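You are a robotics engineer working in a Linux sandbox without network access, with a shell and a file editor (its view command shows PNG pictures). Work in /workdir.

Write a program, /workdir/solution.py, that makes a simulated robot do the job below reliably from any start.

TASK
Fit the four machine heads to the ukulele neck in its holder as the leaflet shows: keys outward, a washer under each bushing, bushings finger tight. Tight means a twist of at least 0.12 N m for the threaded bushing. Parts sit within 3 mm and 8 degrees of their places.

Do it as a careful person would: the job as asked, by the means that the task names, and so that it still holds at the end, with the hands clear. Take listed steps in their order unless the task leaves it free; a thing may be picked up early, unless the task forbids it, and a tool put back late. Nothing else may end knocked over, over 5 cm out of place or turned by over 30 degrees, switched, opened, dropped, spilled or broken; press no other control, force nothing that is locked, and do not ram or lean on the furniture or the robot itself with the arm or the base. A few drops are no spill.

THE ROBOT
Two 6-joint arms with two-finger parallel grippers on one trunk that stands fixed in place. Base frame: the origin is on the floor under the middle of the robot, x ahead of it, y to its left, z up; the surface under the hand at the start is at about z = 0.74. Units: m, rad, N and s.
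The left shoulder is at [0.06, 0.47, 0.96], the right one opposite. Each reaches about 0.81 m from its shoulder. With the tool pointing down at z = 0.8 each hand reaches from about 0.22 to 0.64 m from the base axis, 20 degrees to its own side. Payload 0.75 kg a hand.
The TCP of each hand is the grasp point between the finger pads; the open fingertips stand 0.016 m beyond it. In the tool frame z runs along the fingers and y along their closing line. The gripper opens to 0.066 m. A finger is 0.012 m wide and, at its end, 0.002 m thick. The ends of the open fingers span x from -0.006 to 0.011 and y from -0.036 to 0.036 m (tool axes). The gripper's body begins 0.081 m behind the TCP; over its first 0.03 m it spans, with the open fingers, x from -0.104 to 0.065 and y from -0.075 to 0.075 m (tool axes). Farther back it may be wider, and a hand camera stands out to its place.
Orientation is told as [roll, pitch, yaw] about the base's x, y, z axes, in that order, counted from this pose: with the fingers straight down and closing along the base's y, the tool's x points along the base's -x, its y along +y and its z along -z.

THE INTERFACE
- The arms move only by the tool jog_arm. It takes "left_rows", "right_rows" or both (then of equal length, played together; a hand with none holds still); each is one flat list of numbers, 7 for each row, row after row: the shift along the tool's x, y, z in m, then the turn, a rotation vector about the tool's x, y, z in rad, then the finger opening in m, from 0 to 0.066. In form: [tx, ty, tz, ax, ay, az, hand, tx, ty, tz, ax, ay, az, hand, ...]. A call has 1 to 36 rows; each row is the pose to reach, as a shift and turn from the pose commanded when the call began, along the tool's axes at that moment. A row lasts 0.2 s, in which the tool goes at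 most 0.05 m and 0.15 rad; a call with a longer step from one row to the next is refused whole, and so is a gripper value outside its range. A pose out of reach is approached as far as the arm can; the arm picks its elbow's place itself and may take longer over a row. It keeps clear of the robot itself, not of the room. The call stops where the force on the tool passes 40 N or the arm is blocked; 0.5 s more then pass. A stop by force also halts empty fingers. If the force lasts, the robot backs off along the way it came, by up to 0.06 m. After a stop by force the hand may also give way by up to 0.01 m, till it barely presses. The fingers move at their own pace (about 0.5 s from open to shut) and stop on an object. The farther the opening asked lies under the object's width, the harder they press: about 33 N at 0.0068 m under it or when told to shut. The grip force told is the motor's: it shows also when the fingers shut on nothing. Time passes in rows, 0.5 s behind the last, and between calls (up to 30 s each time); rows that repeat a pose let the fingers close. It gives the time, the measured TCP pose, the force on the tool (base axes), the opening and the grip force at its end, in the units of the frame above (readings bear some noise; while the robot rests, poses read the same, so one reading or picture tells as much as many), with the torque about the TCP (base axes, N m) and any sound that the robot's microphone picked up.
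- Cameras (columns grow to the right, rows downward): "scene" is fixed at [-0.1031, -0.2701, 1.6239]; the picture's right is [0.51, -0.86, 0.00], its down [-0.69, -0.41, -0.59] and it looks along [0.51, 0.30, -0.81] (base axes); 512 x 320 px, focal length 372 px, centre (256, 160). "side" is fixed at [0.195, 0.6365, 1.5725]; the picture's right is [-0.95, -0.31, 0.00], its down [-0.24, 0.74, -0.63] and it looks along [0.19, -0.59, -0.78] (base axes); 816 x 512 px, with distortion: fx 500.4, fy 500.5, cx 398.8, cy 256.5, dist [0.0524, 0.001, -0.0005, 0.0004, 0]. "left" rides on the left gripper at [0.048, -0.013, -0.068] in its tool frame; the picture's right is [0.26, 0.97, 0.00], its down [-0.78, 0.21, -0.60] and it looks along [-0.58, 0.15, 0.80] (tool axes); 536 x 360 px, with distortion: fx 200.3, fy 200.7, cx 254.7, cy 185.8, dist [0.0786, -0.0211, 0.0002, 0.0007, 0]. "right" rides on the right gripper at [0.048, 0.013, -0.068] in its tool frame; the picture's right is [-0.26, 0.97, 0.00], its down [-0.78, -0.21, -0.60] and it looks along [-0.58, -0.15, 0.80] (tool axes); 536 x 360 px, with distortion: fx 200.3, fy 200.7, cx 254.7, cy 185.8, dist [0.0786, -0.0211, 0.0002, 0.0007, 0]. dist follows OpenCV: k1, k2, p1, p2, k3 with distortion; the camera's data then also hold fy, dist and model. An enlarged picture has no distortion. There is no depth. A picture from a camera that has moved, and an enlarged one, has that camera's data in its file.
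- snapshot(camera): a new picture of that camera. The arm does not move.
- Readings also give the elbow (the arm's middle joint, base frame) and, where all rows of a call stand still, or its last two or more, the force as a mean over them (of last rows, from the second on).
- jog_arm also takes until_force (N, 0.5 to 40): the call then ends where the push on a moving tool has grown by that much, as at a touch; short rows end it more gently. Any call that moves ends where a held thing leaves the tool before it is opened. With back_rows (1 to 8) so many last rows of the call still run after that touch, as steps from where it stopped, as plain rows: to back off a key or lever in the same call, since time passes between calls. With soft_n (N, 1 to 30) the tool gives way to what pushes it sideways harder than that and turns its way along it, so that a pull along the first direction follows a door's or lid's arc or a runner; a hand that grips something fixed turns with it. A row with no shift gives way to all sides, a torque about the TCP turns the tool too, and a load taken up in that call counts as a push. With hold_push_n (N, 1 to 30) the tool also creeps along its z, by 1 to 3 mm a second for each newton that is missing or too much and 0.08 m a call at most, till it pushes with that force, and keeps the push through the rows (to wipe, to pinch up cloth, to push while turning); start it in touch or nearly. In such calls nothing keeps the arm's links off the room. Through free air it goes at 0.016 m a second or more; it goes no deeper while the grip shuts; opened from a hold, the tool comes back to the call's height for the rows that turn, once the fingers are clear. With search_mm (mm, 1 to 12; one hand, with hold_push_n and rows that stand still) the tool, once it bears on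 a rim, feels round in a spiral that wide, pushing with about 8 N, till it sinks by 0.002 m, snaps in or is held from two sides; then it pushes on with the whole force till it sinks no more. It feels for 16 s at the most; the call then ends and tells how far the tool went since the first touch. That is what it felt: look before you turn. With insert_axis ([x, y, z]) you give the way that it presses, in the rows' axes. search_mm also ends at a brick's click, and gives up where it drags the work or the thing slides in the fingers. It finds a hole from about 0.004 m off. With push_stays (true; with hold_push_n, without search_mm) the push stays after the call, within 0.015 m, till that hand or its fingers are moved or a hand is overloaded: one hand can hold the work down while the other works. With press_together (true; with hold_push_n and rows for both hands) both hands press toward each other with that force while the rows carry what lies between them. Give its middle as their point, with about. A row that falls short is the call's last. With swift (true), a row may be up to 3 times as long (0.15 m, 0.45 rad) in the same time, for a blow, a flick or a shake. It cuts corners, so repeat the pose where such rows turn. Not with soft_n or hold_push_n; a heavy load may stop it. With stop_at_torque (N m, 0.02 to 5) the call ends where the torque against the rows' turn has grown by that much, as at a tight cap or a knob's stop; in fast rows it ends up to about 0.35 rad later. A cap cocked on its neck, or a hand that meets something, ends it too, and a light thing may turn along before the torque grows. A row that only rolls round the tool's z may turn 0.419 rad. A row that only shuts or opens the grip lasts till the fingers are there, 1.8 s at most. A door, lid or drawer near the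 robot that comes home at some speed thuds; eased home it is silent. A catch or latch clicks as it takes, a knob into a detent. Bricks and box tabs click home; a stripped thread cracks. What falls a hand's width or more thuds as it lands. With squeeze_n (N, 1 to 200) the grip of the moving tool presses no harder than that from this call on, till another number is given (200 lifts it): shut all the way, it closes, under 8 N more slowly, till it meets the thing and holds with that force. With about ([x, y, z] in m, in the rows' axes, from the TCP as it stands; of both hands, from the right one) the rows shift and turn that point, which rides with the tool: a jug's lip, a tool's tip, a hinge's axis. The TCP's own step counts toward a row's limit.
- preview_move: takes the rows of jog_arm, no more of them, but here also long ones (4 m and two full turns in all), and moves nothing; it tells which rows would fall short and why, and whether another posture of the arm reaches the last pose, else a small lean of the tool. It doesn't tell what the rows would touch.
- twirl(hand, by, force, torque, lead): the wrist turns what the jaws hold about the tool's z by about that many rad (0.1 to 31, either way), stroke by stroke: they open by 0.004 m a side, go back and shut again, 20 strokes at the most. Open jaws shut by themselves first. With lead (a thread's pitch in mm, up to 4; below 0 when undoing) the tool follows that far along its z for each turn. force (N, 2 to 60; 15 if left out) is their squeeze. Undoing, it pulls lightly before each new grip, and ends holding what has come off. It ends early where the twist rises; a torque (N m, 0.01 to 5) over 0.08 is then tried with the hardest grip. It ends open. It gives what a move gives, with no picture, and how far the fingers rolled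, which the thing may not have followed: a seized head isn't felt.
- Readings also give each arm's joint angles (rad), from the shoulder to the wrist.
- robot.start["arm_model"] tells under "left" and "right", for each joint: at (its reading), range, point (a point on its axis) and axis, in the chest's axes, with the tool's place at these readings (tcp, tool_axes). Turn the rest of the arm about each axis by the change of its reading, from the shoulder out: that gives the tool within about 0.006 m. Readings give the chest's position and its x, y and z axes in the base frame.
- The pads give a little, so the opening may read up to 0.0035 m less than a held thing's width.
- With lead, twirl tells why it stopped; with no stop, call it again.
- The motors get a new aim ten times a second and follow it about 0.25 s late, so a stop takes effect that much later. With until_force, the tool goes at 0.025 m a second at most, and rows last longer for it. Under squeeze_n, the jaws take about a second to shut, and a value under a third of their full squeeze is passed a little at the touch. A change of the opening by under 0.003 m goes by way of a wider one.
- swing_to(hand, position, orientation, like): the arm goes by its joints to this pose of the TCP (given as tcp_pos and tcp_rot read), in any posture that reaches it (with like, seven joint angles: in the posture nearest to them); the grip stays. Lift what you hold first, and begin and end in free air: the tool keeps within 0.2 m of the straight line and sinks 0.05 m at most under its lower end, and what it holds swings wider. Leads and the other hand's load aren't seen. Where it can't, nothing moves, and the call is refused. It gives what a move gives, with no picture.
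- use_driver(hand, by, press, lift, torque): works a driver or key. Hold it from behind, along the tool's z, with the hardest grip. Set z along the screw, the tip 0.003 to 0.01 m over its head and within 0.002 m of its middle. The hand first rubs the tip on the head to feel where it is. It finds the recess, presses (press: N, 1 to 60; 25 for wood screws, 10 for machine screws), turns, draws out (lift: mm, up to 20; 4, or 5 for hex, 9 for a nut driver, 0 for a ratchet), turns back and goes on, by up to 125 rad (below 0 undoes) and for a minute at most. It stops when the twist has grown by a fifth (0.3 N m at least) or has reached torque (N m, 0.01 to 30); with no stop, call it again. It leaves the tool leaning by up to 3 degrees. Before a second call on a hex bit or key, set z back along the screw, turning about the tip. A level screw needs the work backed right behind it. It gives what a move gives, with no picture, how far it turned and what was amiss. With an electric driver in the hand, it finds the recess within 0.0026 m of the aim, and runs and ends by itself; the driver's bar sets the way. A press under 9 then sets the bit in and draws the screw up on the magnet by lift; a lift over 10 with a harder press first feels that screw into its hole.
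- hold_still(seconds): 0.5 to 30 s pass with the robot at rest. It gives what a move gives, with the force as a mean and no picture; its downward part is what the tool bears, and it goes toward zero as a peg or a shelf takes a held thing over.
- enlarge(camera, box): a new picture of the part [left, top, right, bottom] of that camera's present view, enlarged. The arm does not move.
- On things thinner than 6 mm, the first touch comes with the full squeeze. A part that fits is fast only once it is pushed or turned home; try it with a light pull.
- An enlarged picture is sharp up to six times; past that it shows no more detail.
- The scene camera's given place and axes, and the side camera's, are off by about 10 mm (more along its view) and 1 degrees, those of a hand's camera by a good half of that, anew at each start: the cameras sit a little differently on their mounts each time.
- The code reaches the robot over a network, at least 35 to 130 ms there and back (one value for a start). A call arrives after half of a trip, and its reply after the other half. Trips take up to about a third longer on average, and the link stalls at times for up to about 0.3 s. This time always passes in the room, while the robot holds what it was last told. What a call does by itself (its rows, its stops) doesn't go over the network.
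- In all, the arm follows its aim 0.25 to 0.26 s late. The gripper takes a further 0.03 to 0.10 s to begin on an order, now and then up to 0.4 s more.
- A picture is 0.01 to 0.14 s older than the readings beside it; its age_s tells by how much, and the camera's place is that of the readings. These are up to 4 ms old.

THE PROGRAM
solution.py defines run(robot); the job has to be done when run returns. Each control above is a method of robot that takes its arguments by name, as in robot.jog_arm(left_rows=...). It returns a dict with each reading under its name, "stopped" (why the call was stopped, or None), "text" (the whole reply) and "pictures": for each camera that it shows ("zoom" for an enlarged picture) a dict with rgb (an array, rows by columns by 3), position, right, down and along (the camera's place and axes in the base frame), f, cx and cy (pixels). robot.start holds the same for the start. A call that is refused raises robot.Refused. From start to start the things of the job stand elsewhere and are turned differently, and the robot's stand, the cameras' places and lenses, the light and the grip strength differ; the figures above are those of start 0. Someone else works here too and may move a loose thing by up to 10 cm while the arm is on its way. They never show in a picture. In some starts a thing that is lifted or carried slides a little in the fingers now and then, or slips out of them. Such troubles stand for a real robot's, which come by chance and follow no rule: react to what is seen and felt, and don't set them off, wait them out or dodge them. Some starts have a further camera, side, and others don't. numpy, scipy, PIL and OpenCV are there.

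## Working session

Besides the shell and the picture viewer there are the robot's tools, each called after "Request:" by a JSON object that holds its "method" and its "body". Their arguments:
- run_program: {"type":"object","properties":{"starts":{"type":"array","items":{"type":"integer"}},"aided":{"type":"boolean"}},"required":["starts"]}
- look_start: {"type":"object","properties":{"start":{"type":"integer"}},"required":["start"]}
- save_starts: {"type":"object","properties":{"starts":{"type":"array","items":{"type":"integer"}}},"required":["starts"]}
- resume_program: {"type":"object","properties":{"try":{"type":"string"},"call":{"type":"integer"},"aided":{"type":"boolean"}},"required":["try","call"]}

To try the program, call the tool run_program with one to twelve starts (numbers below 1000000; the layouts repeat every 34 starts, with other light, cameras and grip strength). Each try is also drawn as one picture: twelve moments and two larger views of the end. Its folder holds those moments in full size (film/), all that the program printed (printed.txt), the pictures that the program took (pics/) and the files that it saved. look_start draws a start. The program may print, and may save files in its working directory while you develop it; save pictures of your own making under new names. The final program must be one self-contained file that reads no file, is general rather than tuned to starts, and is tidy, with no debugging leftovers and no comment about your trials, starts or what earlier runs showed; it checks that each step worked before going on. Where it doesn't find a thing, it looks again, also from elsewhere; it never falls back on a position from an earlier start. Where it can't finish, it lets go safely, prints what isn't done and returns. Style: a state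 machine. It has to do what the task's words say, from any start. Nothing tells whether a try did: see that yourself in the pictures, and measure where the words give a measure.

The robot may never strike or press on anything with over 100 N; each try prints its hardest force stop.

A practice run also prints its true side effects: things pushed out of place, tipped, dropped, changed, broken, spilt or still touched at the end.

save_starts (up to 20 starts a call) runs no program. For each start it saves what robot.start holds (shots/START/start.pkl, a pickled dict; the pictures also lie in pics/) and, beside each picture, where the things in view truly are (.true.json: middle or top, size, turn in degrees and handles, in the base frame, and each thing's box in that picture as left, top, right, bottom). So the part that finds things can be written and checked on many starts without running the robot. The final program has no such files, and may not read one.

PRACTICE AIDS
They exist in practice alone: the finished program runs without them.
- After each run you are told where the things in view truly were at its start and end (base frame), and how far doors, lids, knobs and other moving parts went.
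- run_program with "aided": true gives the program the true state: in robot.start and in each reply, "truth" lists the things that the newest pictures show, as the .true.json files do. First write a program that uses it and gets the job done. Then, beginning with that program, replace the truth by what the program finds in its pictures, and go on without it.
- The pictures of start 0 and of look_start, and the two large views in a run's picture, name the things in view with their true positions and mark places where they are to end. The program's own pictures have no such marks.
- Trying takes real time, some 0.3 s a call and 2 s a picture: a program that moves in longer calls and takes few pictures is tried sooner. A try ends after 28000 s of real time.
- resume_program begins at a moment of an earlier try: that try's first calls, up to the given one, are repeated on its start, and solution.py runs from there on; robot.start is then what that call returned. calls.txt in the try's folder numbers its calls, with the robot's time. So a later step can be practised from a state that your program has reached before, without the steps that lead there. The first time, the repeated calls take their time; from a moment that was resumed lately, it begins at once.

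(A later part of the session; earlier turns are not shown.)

Request:
{"method": "run_program", "body": {"starts": [32,33,204,206,208,209,211,213,215,219,221,223], "aided": false}}

```text
start 32: the program ran to its end; ended at 2384 s after 1345 calls; force stops 0; side effects: none; picture: runs/039_start32/film.png
truly, at the start (base frame, m): machine head middle [0.671, -0.26, 0.765], turned -94.0 degrees; machine head middle [0.514, -0.1, 0.765], turned -73.0 degrees; machine head middle [0.468, -0.173, 0.765], turned -89.0 degrees; machine head middle [0.389, -0.094, 0.765], turned 167.0 degrees; bass ukulele neck middle [0.313, 0.188, 0.754], turned -93.0 degrees; washer middle [0.262, -0.123, 0.759], turned -92.0 degrees; washer middle [0.26, -0.168, 0.759], turned -92.0 degrees; washer middle [0.258, -0.213, 0.759], turned -92.0 degrees; washer middle [0.257, -0.258, 0.759], turned -92.0 degrees; threaded bushing middle [0.56, -0.292, 0.747], turned -91.0 degrees; threaded bushing middle [0.498, -0.232, 0.747], turned 82.0 degrees; threaded bushing middle [0.233, -0.042, 0.747], turned -163.0 degrees; threaded bushing middle [0.563, -0.003, 0.747], turned 155.0 degrees; washer board middle [0.284, -0.192, 0.749], turned -92.0 degrees; leaflet middle [0.725, 0.057, 0.873], turned -82.0 degrees
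truly, at the end (base frame, m): machine head middle [0.415, 0.048, 0.783], turned 88.0 degrees; machine head middle [0.495, 0.046, 0.783], turned -92.0 degrees; machine head middle [0.495, -0.007, 0.783], turned -91.0 degrees; machine head middle [0.415, -0.007, 0.783], turned 88.0 degrees; bass ukulele neck middle [0.455, 0.175, 0.788], turned -90.0 degrees; washer middle [0.478, 0.047, 0.789], turned 134.0 degrees; washer middle [0.478, -0.007, 0.789], turned 167.0 degrees; washer middle [0.432, 0.047, 0.789], turned 151.0 degrees; washer middle [0.432, -0.007, 0.789], turned 164.0 degrees; threaded bushing middle [0.478, -0.007, 0.789], turned -67.0 degrees; threaded bushing middle [0.432, -0.007, 0.789], turned 118.0 degrees; threaded bushing middle [0.432, 0.047, 0.789], turned -45.0 degrees; threaded bushing middle [0.478, 0.047, 0.789], turned 79.0 degrees; control knob middle [0.28, 0.5, 0.758], turned -90.0 degrees; control knob middle [0.35, 0.5, 0.758], turned -90.0 degrees; knob board middle [0.315, 0.535, 0.748], turned -90.0 degrees
Pick: the washer doesn't lie as it seemed to.
Done: all parts are fitted and the bushings are tight.

start 33: the program ran to its end; ended at 2390 s after 1271 calls; force stops 0; side effects: none; picture: runs/039_start33/film.png
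truly, at the start (base frame, m): machine head middle [0.547, -0.225, 0.765], turned 141.0 degrees; machine head middle [0.472, -0.224, 0.765], turned -94.0 degrees; machine head middle [0.591, -0.139, 0.765], turned -71.0 degrees; machine head middle [0.645, -0.25, 0.765], turned -160.0 degrees; bass ukulele neck middle [0.358, 0.108, 0.754], turned -98.0 degrees; washer middle [0.315, -0.183, 0.759], turned -90.0 degrees; washer middle [0.315, -0.228, 0.759], turned -90.0 degrees; washer middle [0.315, -0.273, 0.759], turned -90.0 degrees; washer middle [0.315, -0.318, 0.759], turned -90.0 degrees; threaded bushing middle [0.253, 0.032, 0.747], turned -131.0 degrees; threaded bushing middle [0.258, -0.185, 0.747], turned 55.0 degrees; threaded bushing middle [0.473, -0.313, 0.747], turned -27.0 degrees; threaded bushing middle [0.459, -0.175, 0.747], turned 48.0 degrees; washer board middle [0.34, -0.25, 0.749], turned -90.0 degrees
truly, at the end (base frame, m): machine head middle [0.465, -0.003, 0.783], turned 88.0 degrees; machine head middle [0.545, -0.058, 0.783], turned -92.0 degrees; machine head middle [0.545, -0.004, 0.783], turned -92.0 degrees; machine head middle [0.465, -0.056, 0.783], turned 88.0 degrees; bass ukulele neck middle [0.505, 0.125, 0.788], turned -90.0 degrees; washer middle [0.528, -0.003, 0.789], turned -31.0 degrees; washer middle [0.482, -0.003, 0.789], turned -31.0 degrees; washer middle [0.528, -0.057, 0.789], turned -39.0 degrees; washer middle [0.482, -0.057, 0.789], turned -43.0 degrees; threaded bushing middle [0.528, -0.057, 0.789], turned 107.0 degrees; threaded bushing middle [0.482, -0.057, 0.789], turned -64.0 degrees; threaded bushing middle [0.482, -0.003, 0.789], turned -63.0 degrees; threaded bushing middle [0.528,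 -0.003, 0.789], turned -21.0 degrees; control knob middle [0.33, 0.45, 0.758], turned -90.0 degrees; switch tip middle [0.33, 0.52, 0.759], turned -90.0 degrees; control knob middle [0.4, 0.45, 0.758], turned -90.0 degrees
Tighten: stopped in row 11 (right hand): the held thing left the tool; the commanded pose is now the measured one.
Done: all parts are fitted and the bushings are tight.

start 204: the program ran to its end; ended at 2288 s after 1238 calls; force stops 0; side effects: none; picture: runs/039_start204/film.png
truly, at the start (base frame, m): machine head middle [0.552, -0.104, 0.765], turned -102.0 degrees; machine head middle [0.383, 0.256, 0.765], turned 158.0 degrees; machine head middle [0.485, -0.185, 0.765], turned -84.0 degrees; machine head middle [0.467, -0.115, 0.765], turned -118.0 degrees; bass ukulele neck middle [0.294, 0.169, 0.754], turned -89.0 degrees; washer middle [0.265, -0.133, 0.759], turned -90.0 degrees; washer middle [0.265, -0.178, 0.759], turned -90.0 degrees; washer middle [0.265, -0.223, 0.759], turned -90.0 degrees; washer middle [0.265, -0.268, 0.759], turned -90.0 degrees; threaded bushing middle [0.534, -0.233, 0.747], turned 40.0 degrees; threaded bushing middle [0.553, -0.181, 0.747], turned 40.0 degrees; threaded bushing middle [0.208, -0.115, 0.747], turned -159.0 degrees; threaded bushing middle [0.382, -0.086, 0.747], turned -115.0 degrees; washer board middle [0.29, -0.2, 0.749], turned -90.0 degrees; leaflet middle [0.705, 0.165, 0.873], turned -105.0 degrees
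truly, at the end (base frame, m): machine head middle [0.495, -0.007, 0.783], turned -91.0 degrees; machine head middle [0.495, 0.046, 0.783], turned -92.0 degrees; machine head middle [0.415, -0.007, 0.783], turned 89.0 degrees; machine head middle [0.415, 0.047, 0.783], turned 89.0 degrees; bass ukulele neck middle [0.455, 0.175, 0.788], turned -90.0 degrees; washer middle [0.478, -0.007, 0.789], turned 115.0 degrees; washer middle [0.478, 0.047, 0.789], turned 166.0 degrees; washer middle [0.432, 0.047, 0.789], turned 177.0 degrees; washer middle [0.432, -0.007, 0.789], turned 154.0 degrees; threaded bushing middle [0.432, -0.007, 0.789], turned 55.0 degrees; threaded bushing middle [0.478, 0.047, 0.789], turned 43.0 degrees; threaded bushing middle [0.432, 0.047, 0.789], turned 58.0 degrees; threaded bushing middle [0.478, -0.007, 0.789], turned -124.0 degrees; control knob middle [0.28, 0.5, 0.758], turned -90.0 degrees; control knob middle [0.35, 0.5, 0.758], turned -90.0 degrees; knob board middle [0.315, 0.535, 0.748], turned -90.0 degrees
Done: all parts are fitted and the bushings are tight.

start 206: the program ran to its end; ended at 2264 s after 1272 calls; force stops 0; side effects: none; picture: runs/039_start206/film.png
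truly, at the start (base frame, m): machine head middle [0.451, -0.13, 0.765], turned 7.0 degrees; machine head middle [0.498, -0.22, 0.765], turned 65.0 degrees; machine head middle [0.562, -0.096, 0.765], turned 85.0 degrees; machine head middle [0.379, -0.238, 0.765], turned 92.0 degrees; bass ukulele neck middle [0.279, 0.185, 0.754], turned -80.0 degrees; washer middle [0.249, -0.141, 0.759], turned -93.0 degrees; washer middle [0.247, -0.186, 0.759], turned -93.0 degrees; washer middle [0.244, -0.231, 0.759], turned -93.0 degrees; washer middle [0.242, -0.276, 0.759], turned -93.0 degrees; threaded bushing middle [0.281, -0.273, 0.757], turned -123.0 degrees; threaded bushing middle [0.449, -0.315, 0.747], turned 50.0 degrees; threaded bushing middle [0.247, -0.076, 0.747], turned 57.0 degrees; threaded bushing middle [0.62, -0.233, 0.747], turned 100.0 degrees; washer board middle [0.27, -0.21, 0.749], turned -93.0 degrees; leaflet middle [0.7, 0.16, 0.873], turned -90.0 degrees
truly, at the end (base frame, m): machine head middle [0.495, -0.007, 0.783], turned -92.0 degrees; machine head middle [0.415, -0.006, 0.783], turned 88.0 degrees; machine head middle [0.415, 0.047, 0.783], turned 88.0 degrees; machine head middle [0.495, 0.046, 0.783], turned -92.0 degrees; bass ukulele neck middle [0.455, 0.175, 0.788], turned -90.0 degrees; washer middle [0.478, -0.007, 0.789], turned 160.0 degrees; washer middle [0.478, 0.047, 0.789], turned 160.0 degrees; washer middle [0.432, 0.047, 0.789], turned 164.0 degrees; washer middle [0.432, -0.007, 0.789], turned 166.0 degrees; threaded bushing middle [0.432, 0.047, 0.789], turned 127.0 degrees; threaded bushing middle [0.432, -0.007, 0.789], turned 57.0 degrees; threaded bushing middle [0.478, 0.047, 0.789], turned 149.0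 degrees; threaded bushing middle [0.478, -0.007, 0.789], turned 120.0 degrees; control knob middle [0.28, 0.5, 0.758], turned -90.0 degrees; control knob middle [0.35, 0.5, 0.758], turned -90.0 degrees; knob board middle [0.315, 0.535, 0.748], turned -90.0 degrees
Pick: the bushing is no longer there.
Tighten: stopped in row 6 (right hand): the held thing left the tool; the commanded pose is now the measured one.
Done: all parts are fitted and the bushings are tight.

start 208: the program ran to its end; ended at 2717 s after 1610 calls; force stops 0; side effects: none; picture: runs/039_start208/film.png
truly, at the start (base frame, m): machine head middle [0.471, -0.087, 0.765], turned -32.0 degrees; machine head middle [0.652, -0.115, 0.765], turned -52.0 degrees; machine head middle [0.202, 0.054, 0.765], turned -176.0 degrees; machine head middle [0.551, -0.13, 0.765], turned 23.0 degrees; bass ukulele neck middle [0.309, 0.264, 0.754], turned -99.0 degrees; washer middle [0.265, -0.083, 0.759], turned -90.0 degrees; washer middle [0.265, -0.128, 0.759], turned -90.0 degrees; washer middle [0.265, -0.173, 0.759], turned -90.0 degrees; washer middle [0.265, -0.218, 0.759], turned -90.0 degrees; threaded bushing middle [0.248, 0.002, 0.747], turned 178.0 degrees; threaded bushing middle [0.432, -0.046, 0.747], turned 109.0 degrees; threaded bushing middle [0.397, -0.088, 0.747], turned 89.0 degrees; threaded bushing middle [0.335, -0.007, 0.747], turned 103.0 degrees; leaflet middle [0.709, 0.209, 0.873], turned -106.0 degrees; washer board middle [0.29, -0.15, 0.749], turned -90.0 degrees
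truly, at the end (base frame, m): machine head middle [0.495, 0.096, 0.783], turned -92.0 degrees; machine head middle [0.415, 0.098, 0.783], turned 88.0 degrees; machine head middle [0.495, 0.042, 0.783], turned -92.0 degrees; machine head middle [0.415, 0.044, 0.783], turned 88.0 degrees; bass ukulele neck middle [0.455, 0.225, 0.788], turned -90.0 degrees; washer middle [0.478, 0.043, 0.789], turned 7.0 degrees; washer middle [0.478, 0.097, 0.789], turned 164.0 degrees; washer middle [0.432, 0.043, 0.789], turned 153.0 degrees; washer middle [0.432, 0.097, 0.789], turned 173.0 degrees; threaded bushing middle [0.478, 0.097, 0.789], turned -94.0 degrees; threaded bushing middle [0.432, 0.097, 0.789], turned -172.0 degrees; threaded bushing middle [0.432, 0.043, 0.789], turned -107.0 degrees; threaded bushing middle [0.478, 0.043, 0.789], turned 135.0 degrees; control knob middle [0.28, 0.55, 0.758], turned -90.0 degrees; control knob middle [0.35, 0.55, 0.758], turned -90.0 degrees; knob board middle [0.315, 0.585, 0.748], turned -90.0 degrees
Place: the neck catches on the posts.
Pick: the fingers missed the washer.
Pick: the bushing is no longer there.
Done: all parts are fitted and the bushings are tight.

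start 209: the program ran to its end; ended at 1127 s after 869 calls; force stops 0; side effects: none; picture: runs/039_start209/film.png
truly, at the start (base frame, m): machine head middle [0.535, -0.098, 0.765], turned 104.0 degrees; machine head middle [0.615, -0.158, 0.765], turned 104.0 degrees; machine head middle [0.57, -0.268, 0.765], turned 161.0 degrees; machine head middle [0.692, -0.273, 0.765], turned -133.0 degrees; bass ukulele neck middle [0.393, 0.143, 0.754], turned -92.0 degrees; washer middle [0.365, -0.133, 0.759], turned -90.0 degrees; washer middle [0.365, -0.178, 0.759], turned -90.0 degrees; washer middle [0.365, -0.223, 0.759], turned -90.0 degrees; washer middle [0.365, -0.268, 0.759], turned -90.0 degrees; threaded bushing middle [0.512, -0.16, 0.747], turned -171.0 degrees; threaded bushing middle [0.625, -0.217, 0.747], turned -72.0 degrees; threaded bushing middle [0.678, -0.144, 0.747], turned -168.0 degrees; threaded bushing middle [0.298, -0.22, 0.747], turned -52.0 degrees; washer board middle [0.39, -0.2, 0.749], turned -90.0 degrees
truly, at the end (base frame, m): machine head middle [0.595, 0.047, 0.783], turned -90.0 degrees; machine head middle [0.515, -0.007, 0.783], turned 90.0 degrees; machine head middle [0.595, -0.007, 0.783], turned -90.0 degrees; machine head middle [0.515, 0.047, 0.783], turned 90.0 degrees; bass ukulele neck middle [0.555, 0.175, 0.788], turned -90.0 degrees; washer middle [0.577, -0.008, 0.789], turned -36.0 degrees; washer middle [0.532, -0.007, 0.789], turned -34.0 degrees; washer middle [0.532, 0.048, 0.789], turned 154.0 degrees; washer middle [0.578, 0.047, 0.789], turned -86.0 degrees; threaded bushing middle [0.578, -0.007, 0.795], turned 130.0 degrees; threaded bushing middle [0.625,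 -0.217, 0.747], turned -72.0 degrees; threaded bushing middle [0.679, -0.143, 0.747], turned -169.0 degrees; threaded bushing middle [0.298, -0.22, 0.747], turned -52.0 degrees; control knob middle [0.38, 0.5, 0.758], turned -90.0 degrees; switch tip middle [0.38, 0.57, 0.759], turned -90.0 degrees; control knob middle [0.45, 0.5, 0.758], turned -90.0 degrees
Choose: no machine head can be taken to its place.
Choose: no washer can be taken to its place.
Place: the washer has turned in the fingers.
Tighten: no hand has room to turn the bushing.
Tighten: no hand has room to turn the bushing.
Tighten: no hand has room to turn the bushing.
Tighten: no hand has room to turn the bushing.
Tighten: no hand has room to turn the bushing.
Tighten: no hand has room to turn the bushing.
Tighten: no hand has room to turn the bushing.
Tighten: no hand has room to turn the bushing.
Tighten: no hand has room to turn the bushing.
Tighten: no hand has room to turn the bushing.
Tighten: no hand has room to turn the bushing.
Tighten: no hand has room to turn the bushing.
Tighten: no hand has room to turn the bushing.
Not done - bushing: 3 not fitted; bushing: 1 not tight.

start 211: the program ran to its end; ended at 2911 s after 1646 calls; force stops 0; side effects: none; picture: runs/039_start211/film.png
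truly, at the start (base frame, m): machine head middle [0.438, -0.044, 0.765], turned -106.0 degrees; machine head middle [0.616, -0.132, 0.765], turned 129.0 degrees; machine head middle [0.393, 0.011, 0.765], turned -94.0 degrees; machine head middle [0.477, -0.139, 0.765], turned -64.0 degrees; bass ukulele neck middle [0.285, 0.326, 0.754], turned -93.0 degrees; washer middle [0.24, -0.033, 0.759], turned -82.0 degrees; washer middle [0.246, -0.078, 0.759], turned -82.0 degrees; washer middle [0.252, -0.122, 0.759], turned -82.0 degrees; washer middle [0.259, -0.167, 0.759], turned -82.0 degrees; threaded bushing middle [0.364, 0.19, 0.747], turned 7.0 degrees; threaded bushing middle [0.304, 0.038, 0.747], turned -93.0 degrees; threaded bushing middle [0.495, 0.005, 0.747], turned 174.0 degrees; threaded bushing middle [0.414, -0.097, 0.747], turned -65.0 degrees; washer board middle [0.274, -0.096, 0.749], turned -82.0 degrees; leaflet middle [0.702, 0.15, 0.873], turned -96.0 degrees; control knob middle [0.35, 0.6, 0.758], turned -90.0 degrees
truly, at the end (base frame, m): machine head middle [0.415, 0.093, 0.783], turned 88.0 degrees; machine head middle [0.415, 0.148, 0.783], turned 88.0 degrees; machine head middle [0.495, 0.092, 0.783], turned -92.0 degrees; machine head middle [0.495, 0.146, 0.783], turned -92.0 degrees; bass ukulele neck middle [0.456, 0.275, 0.788], turned -90.0 degrees; washer middle [0.478, 0.093, 0.789], turned 53.0 degrees; washer middle [0.432, 0.093, 0.789], turned 76.0 degrees; washer middle [0.432, 0.147, 0.789], turned 2.0 degrees; threaded bushing middle [0.432, 0.093, 0.789], turned -37.0 degrees; threaded bushing middle [0.478, 0.093, 0.789], turned -92.0 degrees; threaded bushing middle [0.478, 0.147, 0.789], turned 146.0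 degrees; threaded bushing middle [0.432, 0.147, 0.789], turned 115.0 degrees; control knob middle [0.28, 0.6, 0.758], turned -90.0 degrees; control knob middle [0.35, 0.6, 0.758], turned -90.0 degrees; knob board middle [0.315, 0.635, 0.748], turned -90.0 degrees; control knob middle [0.35, 0.67, 0.758], turned -90.0 degrees
Place: the machine head doesn't sit right.
Pick: the machine head is no longer there.
Choose: no machine head was found.
Done: all parts are fitted and the bushings are tight.

start 213: the program ran to its end; ended at 1046 s after 752 calls; force stops 0; side effects: none; picture: runs/039_start213/film.png
truly, at the start (base frame, m): machine head middle [0.266, 0.068, 0.765], turned 180.0 degrees; machine head middle [0.462, -0.051, 0.765], turned 126.0 degrees; machine head middle [0.681, -0.184, 0.765], turned -112.0 degrees; machine head middle [0.581, -0.196, 0.765], turned 48.0 degrees; bass ukulele neck middle [0.34, 0.213, 0.754], turned -90.0 degrees; washer middle [0.324, -0.092, 0.759], turned -87.0 degrees; washer middle [0.326, -0.137, 0.759], turned -87.0 degrees; washer middle [0.329, -0.181, 0.759], turned -87.0 degrees; washer middle [0.331, -0.226, 0.759], turned -87.0 degrees; threaded bushing middle [0.483, -0.159, 0.747], turned 179.0 degrees; threaded bushing middle [0.423, 0.184, 0.747], turned -112.0 degrees; threaded bushing middle [0.275, -0.147, 0.747], turned 81.0 degrees; threaded bushing middle [0.41, 0.074, 0.747], turned -70.0 degrees; washer board middle [0.352, -0.158, 0.749], turned -87.0 degrees; leaflet middle [0.726, 0.143, 0.873], turned -92.0 degrees
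truly, at the end (base frame, m): machine head middle [0.545, 0.043, 0.783], turned -89.0 degrees; machine head middle [0.465, 0.043, 0.783], turned 89.0 degrees; machine head middle [0.465, 0.094, 0.785], turned 90.0 degrees; machine head middle [0.545, 0.097, 0.783], turned -89.0 degrees; bass ukulele neck middle [0.346, 0.212, 0.754], turned -92.0 degrees; washer middle [0.324, -0.092, 0.759], turned -87.0 degrees; washer middle [0.326, -0.137, 0.759], turned -87.0 degrees; washer middle [0.329, -0.181, 0.759], turned -87.0 degrees; washer middle [0.331, -0.226, 0.759], turned -87.0 degrees; threaded bushing middle [0.483, -0.159, 0.747], turned 179.0 degrees; threaded bushing middle [0.423, 0.184, 0.747], turned -112.0 degrees; threaded bushing middle [0.275, -0.147, 0.747], turned 81.0 degrees; threaded bushing middle [0.41, 0.074, 0.747], turned -70.0 degrees; control knob middle [0.33, 0.55, 0.758], turned -90.0 degrees; control knob middle [0.4, 0.55, 0.758], turned -90.0 degrees; knob board middle [0.365, 0.585, 0.748], turned -90.0 degrees
Place: the machine head doesn't sit right.
Place: the neck catches on the heads.
Place: the neck catches on the posts.
Place: the neck catches on the posts.
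Place: the neck catches on the posts.
Place: the neck catches on the posts.
Place: the neck catches on the posts.
Place: the neck catches on the posts.
Place: the neck catches on the posts.
Place: the neck catches on the posts.
Place: the neck catches on the posts.
Place: the neck catches on the posts.
Place: the neck catches on the posts.
Not done - neck: 1 not fitted; washer: 4 not fitted; bushing: 4 not fitted.

start 215: the program ran to its end; ended at 2493 s after 1440 calls; force stops 0; side effects: none; picture: runs/039_start215/film.png
truly, at the start (base frame, m): machine head middle [0.417, -0.267, 0.765], turned -20.0 degrees; machine head middle [0.49, -0.139, 0.765], turned 98.0 degrees; machine head middle [0.407, -0.166, 0.765], turned -107.0 degrees; machine head middle [0.636, -0.236, 0.765], turned -57.0 degrees; bass ukulele neck middle [0.269, 0.135, 0.754], turned -101.0 degrees; washer middle [0.238, -0.154, 0.759], turned -90.0 degrees; washer middle [0.238, -0.199, 0.759], turned -90.0 degrees; washer middle [0.238, -0.244, 0.759], turned -90.0 degrees; washer middle [0.239, -0.289, 0.759], turned -90.0 degrees; threaded bushing middle [0.385, 0.245, 0.747], turned -122.0 degrees; threaded bushing middle [0.414, -0.093, 0.747], turned -102.0 degrees; threaded bushing middle [0.539, -0.082, 0.747], turned -55.0 degrees; threaded bushing middle [0.351, -0.226, 0.747], turned -152.0 degrees; washer board middle [0.263, -0.221, 0.749], turned -90.0 degrees; leaflet middle [0.718, 0.147, 0.873], turned -89.0 degrees
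truly, at the end (base frame, m): machine head middle [0.415, 0.048, 0.783], turned 88.0 degrees; machine head middle [0.415, -0.006, 0.783], turned 88.0 degrees; machine head middle [0.495, -0.007, 0.783], turned -92.0 degrees; machine head middle [0.495, 0.047, 0.783], turned -91.0 degrees; bass ukulele neck middle [0.455, 0.175, 0.788], turned -90.0 degrees; washer middle [0.478, -0.007, 0.789], turned 166.0 degrees; washer middle [0.478, 0.047, 0.789], turned 135.0 degrees; washer middle [0.432, -0.007, 0.789], turned 139.0 degrees; washer middle [0.432, 0.047, 0.789], turned 158.0 degrees; threaded bushing middle [0.478, 0.047, 0.789], turned 139.0 degrees; threaded bushing middle [0.478, -0.007, 0.789], turned -121.0 degrees; threaded bushing middle [0.432, 0.047, 0.789], turned -61.0 degrees; threaded bushing middle [0.432, -0.007, 0.789], turned 176.0 degrees; control knob middle [0.28, 0.5, 0.758], turned -90.0 degrees; control knob middle [0.35, 0.5, 0.758], turned -90.0 degrees; knob board middle [0.315, 0.535, 0.748], turned -90.0 degrees
Pick: the machine head is no longer there.
Done: all parts are fitted and the bushings are tight.

start 219: the program ran to its end; ended at 2545 s after 1478 calls; force stops 0; side effects: none; picture: runs/039_start219/film.png
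truly, at the start (base frame, m): machine head middle [0.496, -0.059, 0.765], turned 126.0 degrees; machine head middle [0.617, -0.063, 0.765], turned -58.0 degrees; machine head middle [0.462, -0.164, 0.765], turned -64.0 degrees; machine head middle [0.595, -0.147, 0.765], turned 112.0 degrees; bass ukulele neck middle [0.347, 0.259, 0.754], turned -87.0 degrees; washer middle [0.315, -0.082, 0.759], turned -90.0 degrees; washer middle [0.315, -0.127, 0.759], turned -90.0 degrees; washer middle [0.315, -0.172, 0.759], turned -90.0 degrees; washer middle [0.315, -0.217, 0.759], turned -90.0 degrees; threaded bushing middle [0.545, -0.231, 0.747], turned -118.0 degrees; threaded bushing middle [0.423, -0.058, 0.747], turned -137.0 degrees; threaded bushing middle [0.471, -0.253, 0.747], turned -77.0 degrees; threaded bushing middle [0.425, -0.213, 0.747], turned 115.0 degrees; washer board middle [0.34, -0.15, 0.749], turned -90.0 degrees
truly, at the end (base frame, m): machine head middle [0.465, 0.043, 0.783], turned 89.0 degrees; machine head middle [0.545, 0.043, 0.783], turned -90.0 degrees; machine head middle [0.545, 0.097, 0.783], turned -91.0 degrees; machine head middle [0.465, 0.097, 0.783], turned 88.0 degrees; bass ukulele neck middle [0.505, 0.225, 0.788], turned -90.0 degrees; washer middle [0.528, 0.043, 0.789], turned -126.0 degrees; washer middle [0.528, 0.097, 0.789], turned -100.0 degrees; washer middle [0.482, 0.097, 0.789], turned -89.0 degrees; washer middle [0.482, 0.043, 0.789], turned -17.0 degrees; threaded bushing middle [0.528, 0.097, 0.789], turned 32.0 degrees; threaded bushing middle [0.528, 0.043, 0.789], turned -146.0 degrees; threaded bushing middle [0.482, 0.043, 0.789], turned -120.0 degrees; threaded bushing middle [0.482, 0.097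, 0.789], turned -171.0 degrees; control knob middle [0.33, 0.55, 0.758], turned -90.0 degrees; control knob middle [0.4, 0.55, 0.758], turned -90.0 degrees; switch tip middle [0.33, 0.62, 0.759], turned -90.0 degrees
Place: the machine head doesn't go in.
Done: all parts are fitted and the bushings are tight.

start 221: the program ran to its end; ended at 2222 s after 1339 calls; force stops 0; side effects: none; picture: runs/039_start221/film.png
truly, at the start (base frame, m): machine head middle [0.445, -0.21, 0.765], turned -2.0 degrees; machine head middle [0.561, -0.1, 0.765], turned 154.0 degrees; machine head middle [0.468, -0.101, 0.765], turned -104.0 degrees; machine head middle [0.631, -0.214, 0.765], turned 38.0 degrees; bass ukulele neck middle [0.313, 0.212, 0.754], turned -87.0 degrees; washer middle [0.332, -0.086, 0.759], turned -91.0 degrees; washer middle [0.331, -0.131, 0.759], turned -91.0 degrees; washer middle [0.33, -0.175, 0.759], turned -91.0 degrees; washer middle [0.329, -0.22, 0.759], turned -91.0 degrees; threaded bushing middle [0.424, 0.27, 0.747], turned 140.0 degrees; threaded bushing middle [0.27, -0.171, 0.747], turned 15.0 degrees; threaded bushing middle [0.614, 0.018, 0.747], turned 139.0 degrees; threaded bushing middle [0.551, -0.236, 0.747], turned -148.0 degrees; washer board middle [0.356, -0.154, 0.749], turned -91.0 degrees; leaflet middle [0.748, 0.151, 0.873], turned -87.0 degrees
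truly, at the end (base frame, m): machine head middle [0.545, 0.096, 0.783], turned -92.0 degrees; machine head middle [0.465, 0.098, 0.783], turned 88.0 degrees; machine head middle [0.545, 0.043, 0.783], turned -92.0 degrees; machine head middle [0.465, 0.044, 0.783], turned 88.0 degrees; bass ukulele neck middle [0.505, 0.225, 0.788], turned -90.0 degrees; washer middle [0.528, 0.043, 0.789], turned -103.0 degrees; washer middle [0.482, 0.043, 0.789], turned -107.0 degrees; washer middle [0.482, 0.097, 0.789], turned -118.0 degrees; threaded bushing middle [0.482, 0.043, 0.789], turned 80.0 degrees; threaded bushing middle [0.528, 0.097, 0.789], turned -2.0 degrees; threaded bushing middle [0.528, 0.043, 0.789], turned 149.0 degrees; threaded bushing middle [0.482, 0.097, 0.789], turned -141.0 degrees; control knob middle [0.33, 0.55, 0.758], turned -90.0 degrees; control knob middle [0.4, 0.55, 0.758], turned -90.0 degrees; knob board middle [0.365, 0.585, 0.748], turned -90.0 degrees; switch tip middle [0.33, 0.62, 0.759], turned -90.0 degrees
Pick: the left arm fell short.
Pick: the left arm fell short.
Pick: the left arm fell short.
Pick: the left arm fell short.
Pick: the left arm fell short.
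Done: all parts are fitted and the bushings are tight.

start 223: the program ran to its end; ended at 2875 s after 1596 calls; force stops 0; side effects: none; picture: runs/039_start223/film.png
truly, at the start (base frame, m): machine head middle [0.583, -0.198, 0.765], turned -77.0 degrees; machine head middle [0.42, -0.089, 0.765], turned 107.0 degrees; machine head middle [0.507, -0.126, 0.765], turned -100.0 degrees; machine head middle [0.436, -0.223, 0.765], turned 107.0 degrees; bass ukulele neck middle [0.321, 0.203, 0.754], turned -94.0 degrees; washer middle [0.28, -0.101, 0.759], turned -89.0 degrees; washer middle [0.281, -0.146, 0.759], turned -89.0 degrees; washer middle [0.282, -0.191, 0.759], turned -89.0 degrees; washer middle [0.283, -0.236, 0.759], turned -89.0 degrees; threaded bushing middle [0.609, -0.15, 0.747], turned 79.0 degrees; threaded bushing middle [0.603, -0.029, 0.747], turned -59.0 degrees; threaded bushing middle [0.622, 0.028, 0.747], turned -152.0 degrees; threaded bushing middle [0.406, -0.035, 0.747], turned 168.0 degrees; washer board middle [0.306, -0.168, 0.749], turned -89.0 degrees; leaflet middle [0.769, 0.079, 0.873], turned -90.0 degrees
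truly, at the end (base frame, m): machine head middle [0.545, 0.043, 0.783], turned -92.0 degrees; machine head middle [0.465, 0.044, 0.783], turned 88.0 degrees; machine head middle [0.545, 0.096, 0.783], turned -92.0 degrees; machine head middle [0.465, 0.097, 0.783], turned 89.0 degrees; bass ukulele neck middle [0.505, 0.225, 0.788], turned -90.0 degrees; washer middle [0.528, 0.043, 0.789], turned -104.0 degrees; washer middle [0.482, 0.043, 0.789], turned 150.0 degrees; washer middle [0.528, 0.097, 0.789], turned -129.0 degrees; washer middle [0.482, 0.097, 0.789], turned -127.0 degrees; threaded bushing middle [0.528, 0.097, 0.789], turned 142.0 degrees; threaded bushing middle [0.482, 0.097, 0.789], turned -64.0 degrees; threaded bushing middle [0.482, 0.043, 0.789], turned -100.0 degrees; threaded bushing middle [0.528, 0.043, 0.789], turned 144.0 degrees; control knob middle [0.33, 0.55, 0.758], turned -90.0 degrees; control knob middle [0.4, 0.55, 0.758], turned -90.0 degrees; knob board middle [0.365, 0.585, 0.748], turned -90.0 degrees
Pick: the machine head isn't seen in the fingers.
Pick: the machine head is no longer there.
Done: all parts are fitted and the bushings are tight.
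```

```bash
cd /workdir; R=runs/039_start213; ls $R $R/film; ls $R/pics | wc -l; ls $R/pics | tail -5; head -c 1500 $R/calls.txt; echo; cat $R/pics/$(ls $R/pics | grep json | tail -1)
```

```text
runs/039_start213:
calls.txt
film
film.png
pics
printed.txt
solution.py

runs/039_start213/film:
00_0s.png
01_47s.png
02_86s.png
03_137s.png
04_197s.png
05_280s.png
06_346s.png
07_474s.png
08_651s.png
09_804s.png
10_941s.png
11_1046s.png
374
787_zoom.png
798_zoom.json
798_zoom.png
800_zoom.json
800_zoom.png
1 2.4 s jog_arm
2 4.0 s jog_arm
3 4.2 s enlarge
4 5.7 s jog_arm
5 5.8 s enlarge
6 6.1 s enlarge
7 7.6 s jog_arm
8 10.3 s jog_arm
9 10.4 s enlarge
10 16.7 s jog_arm
11 16.9 s enlarge
12 22.7 s jog_arm
13 22.9 s enlarge
14 26.6 s jog_arm
15 26.7 s enlarge
16 33.0 s jog_arm
17 33.1 s enlarge
18 36.5 s jog_arm
19 36.6 s enlarge
20 41.8 s jog_arm
21 41.9 s enlarge
22 47.2 s jog_arm
23 48.2 s jog_arm
24 53.5 s jog_arm
25 53.6 s enlarge
26 57.4 s jog_arm
27 57.6 s enlarge
28 60.6 s jog_arm
29 60.7 s enlarge
30 64.1 s jog_arm
31 64.2 s enlarge
32 68.1 s jog_arm
33 68.2 s enlarge
34 71.5 s jog_arm
35 71.6 s enlarge
36 74.5 s jog_arm
37 74.6 s enlarge
38 80.3 s jog_arm
39 80.4 s enlarge
40 82.8 s enlarge
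41 85.9 s jog_arm
42 89.5 s jog_arm
43 89.6 s enlarge
44 90.8 s enlarge
45 94.1 s jog_arm
46 98.8 s jog_arm
47 98.9 s enlarge
48 104.0 s enlarge
49 104.3 s enlarge
50 104.7 s enlarge
51 105.0 s enlarge
52 107.8 s jog_arm
53 107.9 s enlarge
54 113.8 s enlarge
55 114.3 s enlarge
56 114.8 s enlarge
57 115.2 s enlarge
58 115.7 s enlarge
59 118.6 s jog_arm
60 118.7 s enlarge
61 121.8 s enlarge
62 122.1 s enlarge
63 125.8 s jog_arm
64 129.6 s jog_arm
65 129.8 s enlarge
66 132.9 s enlarge
67 133.2 s enlarge
68 133.6 s enlarge
69 133.9 s enlarge
70 134.1 s enlarge
71 136.8 s jog_arm
72 136.9 s enlarge
73 139.4 s enlarge
74 142.6 s jog_arm
75 142.8 s enlarge
76 145.5 s enlarge
77 148.8 s jog_arm
78 148.9 s enlarge
79 153.4 s jog_arm
80 153.5 s enlarge
81 156.2 s enlarge
82 156.6 s enlarge
83 16
{"position": [0.4027, -0.0267, 0.9583], "right": [-0.6226, 0.7821, 0.0268], "down": [0.4353, 0.3177, 0.8424], "along": [0.6503, 0.5361, -0.5382], "f": 444.4, "cx": 265.5, "cy": 392.9, "age_s": 0.035}
```

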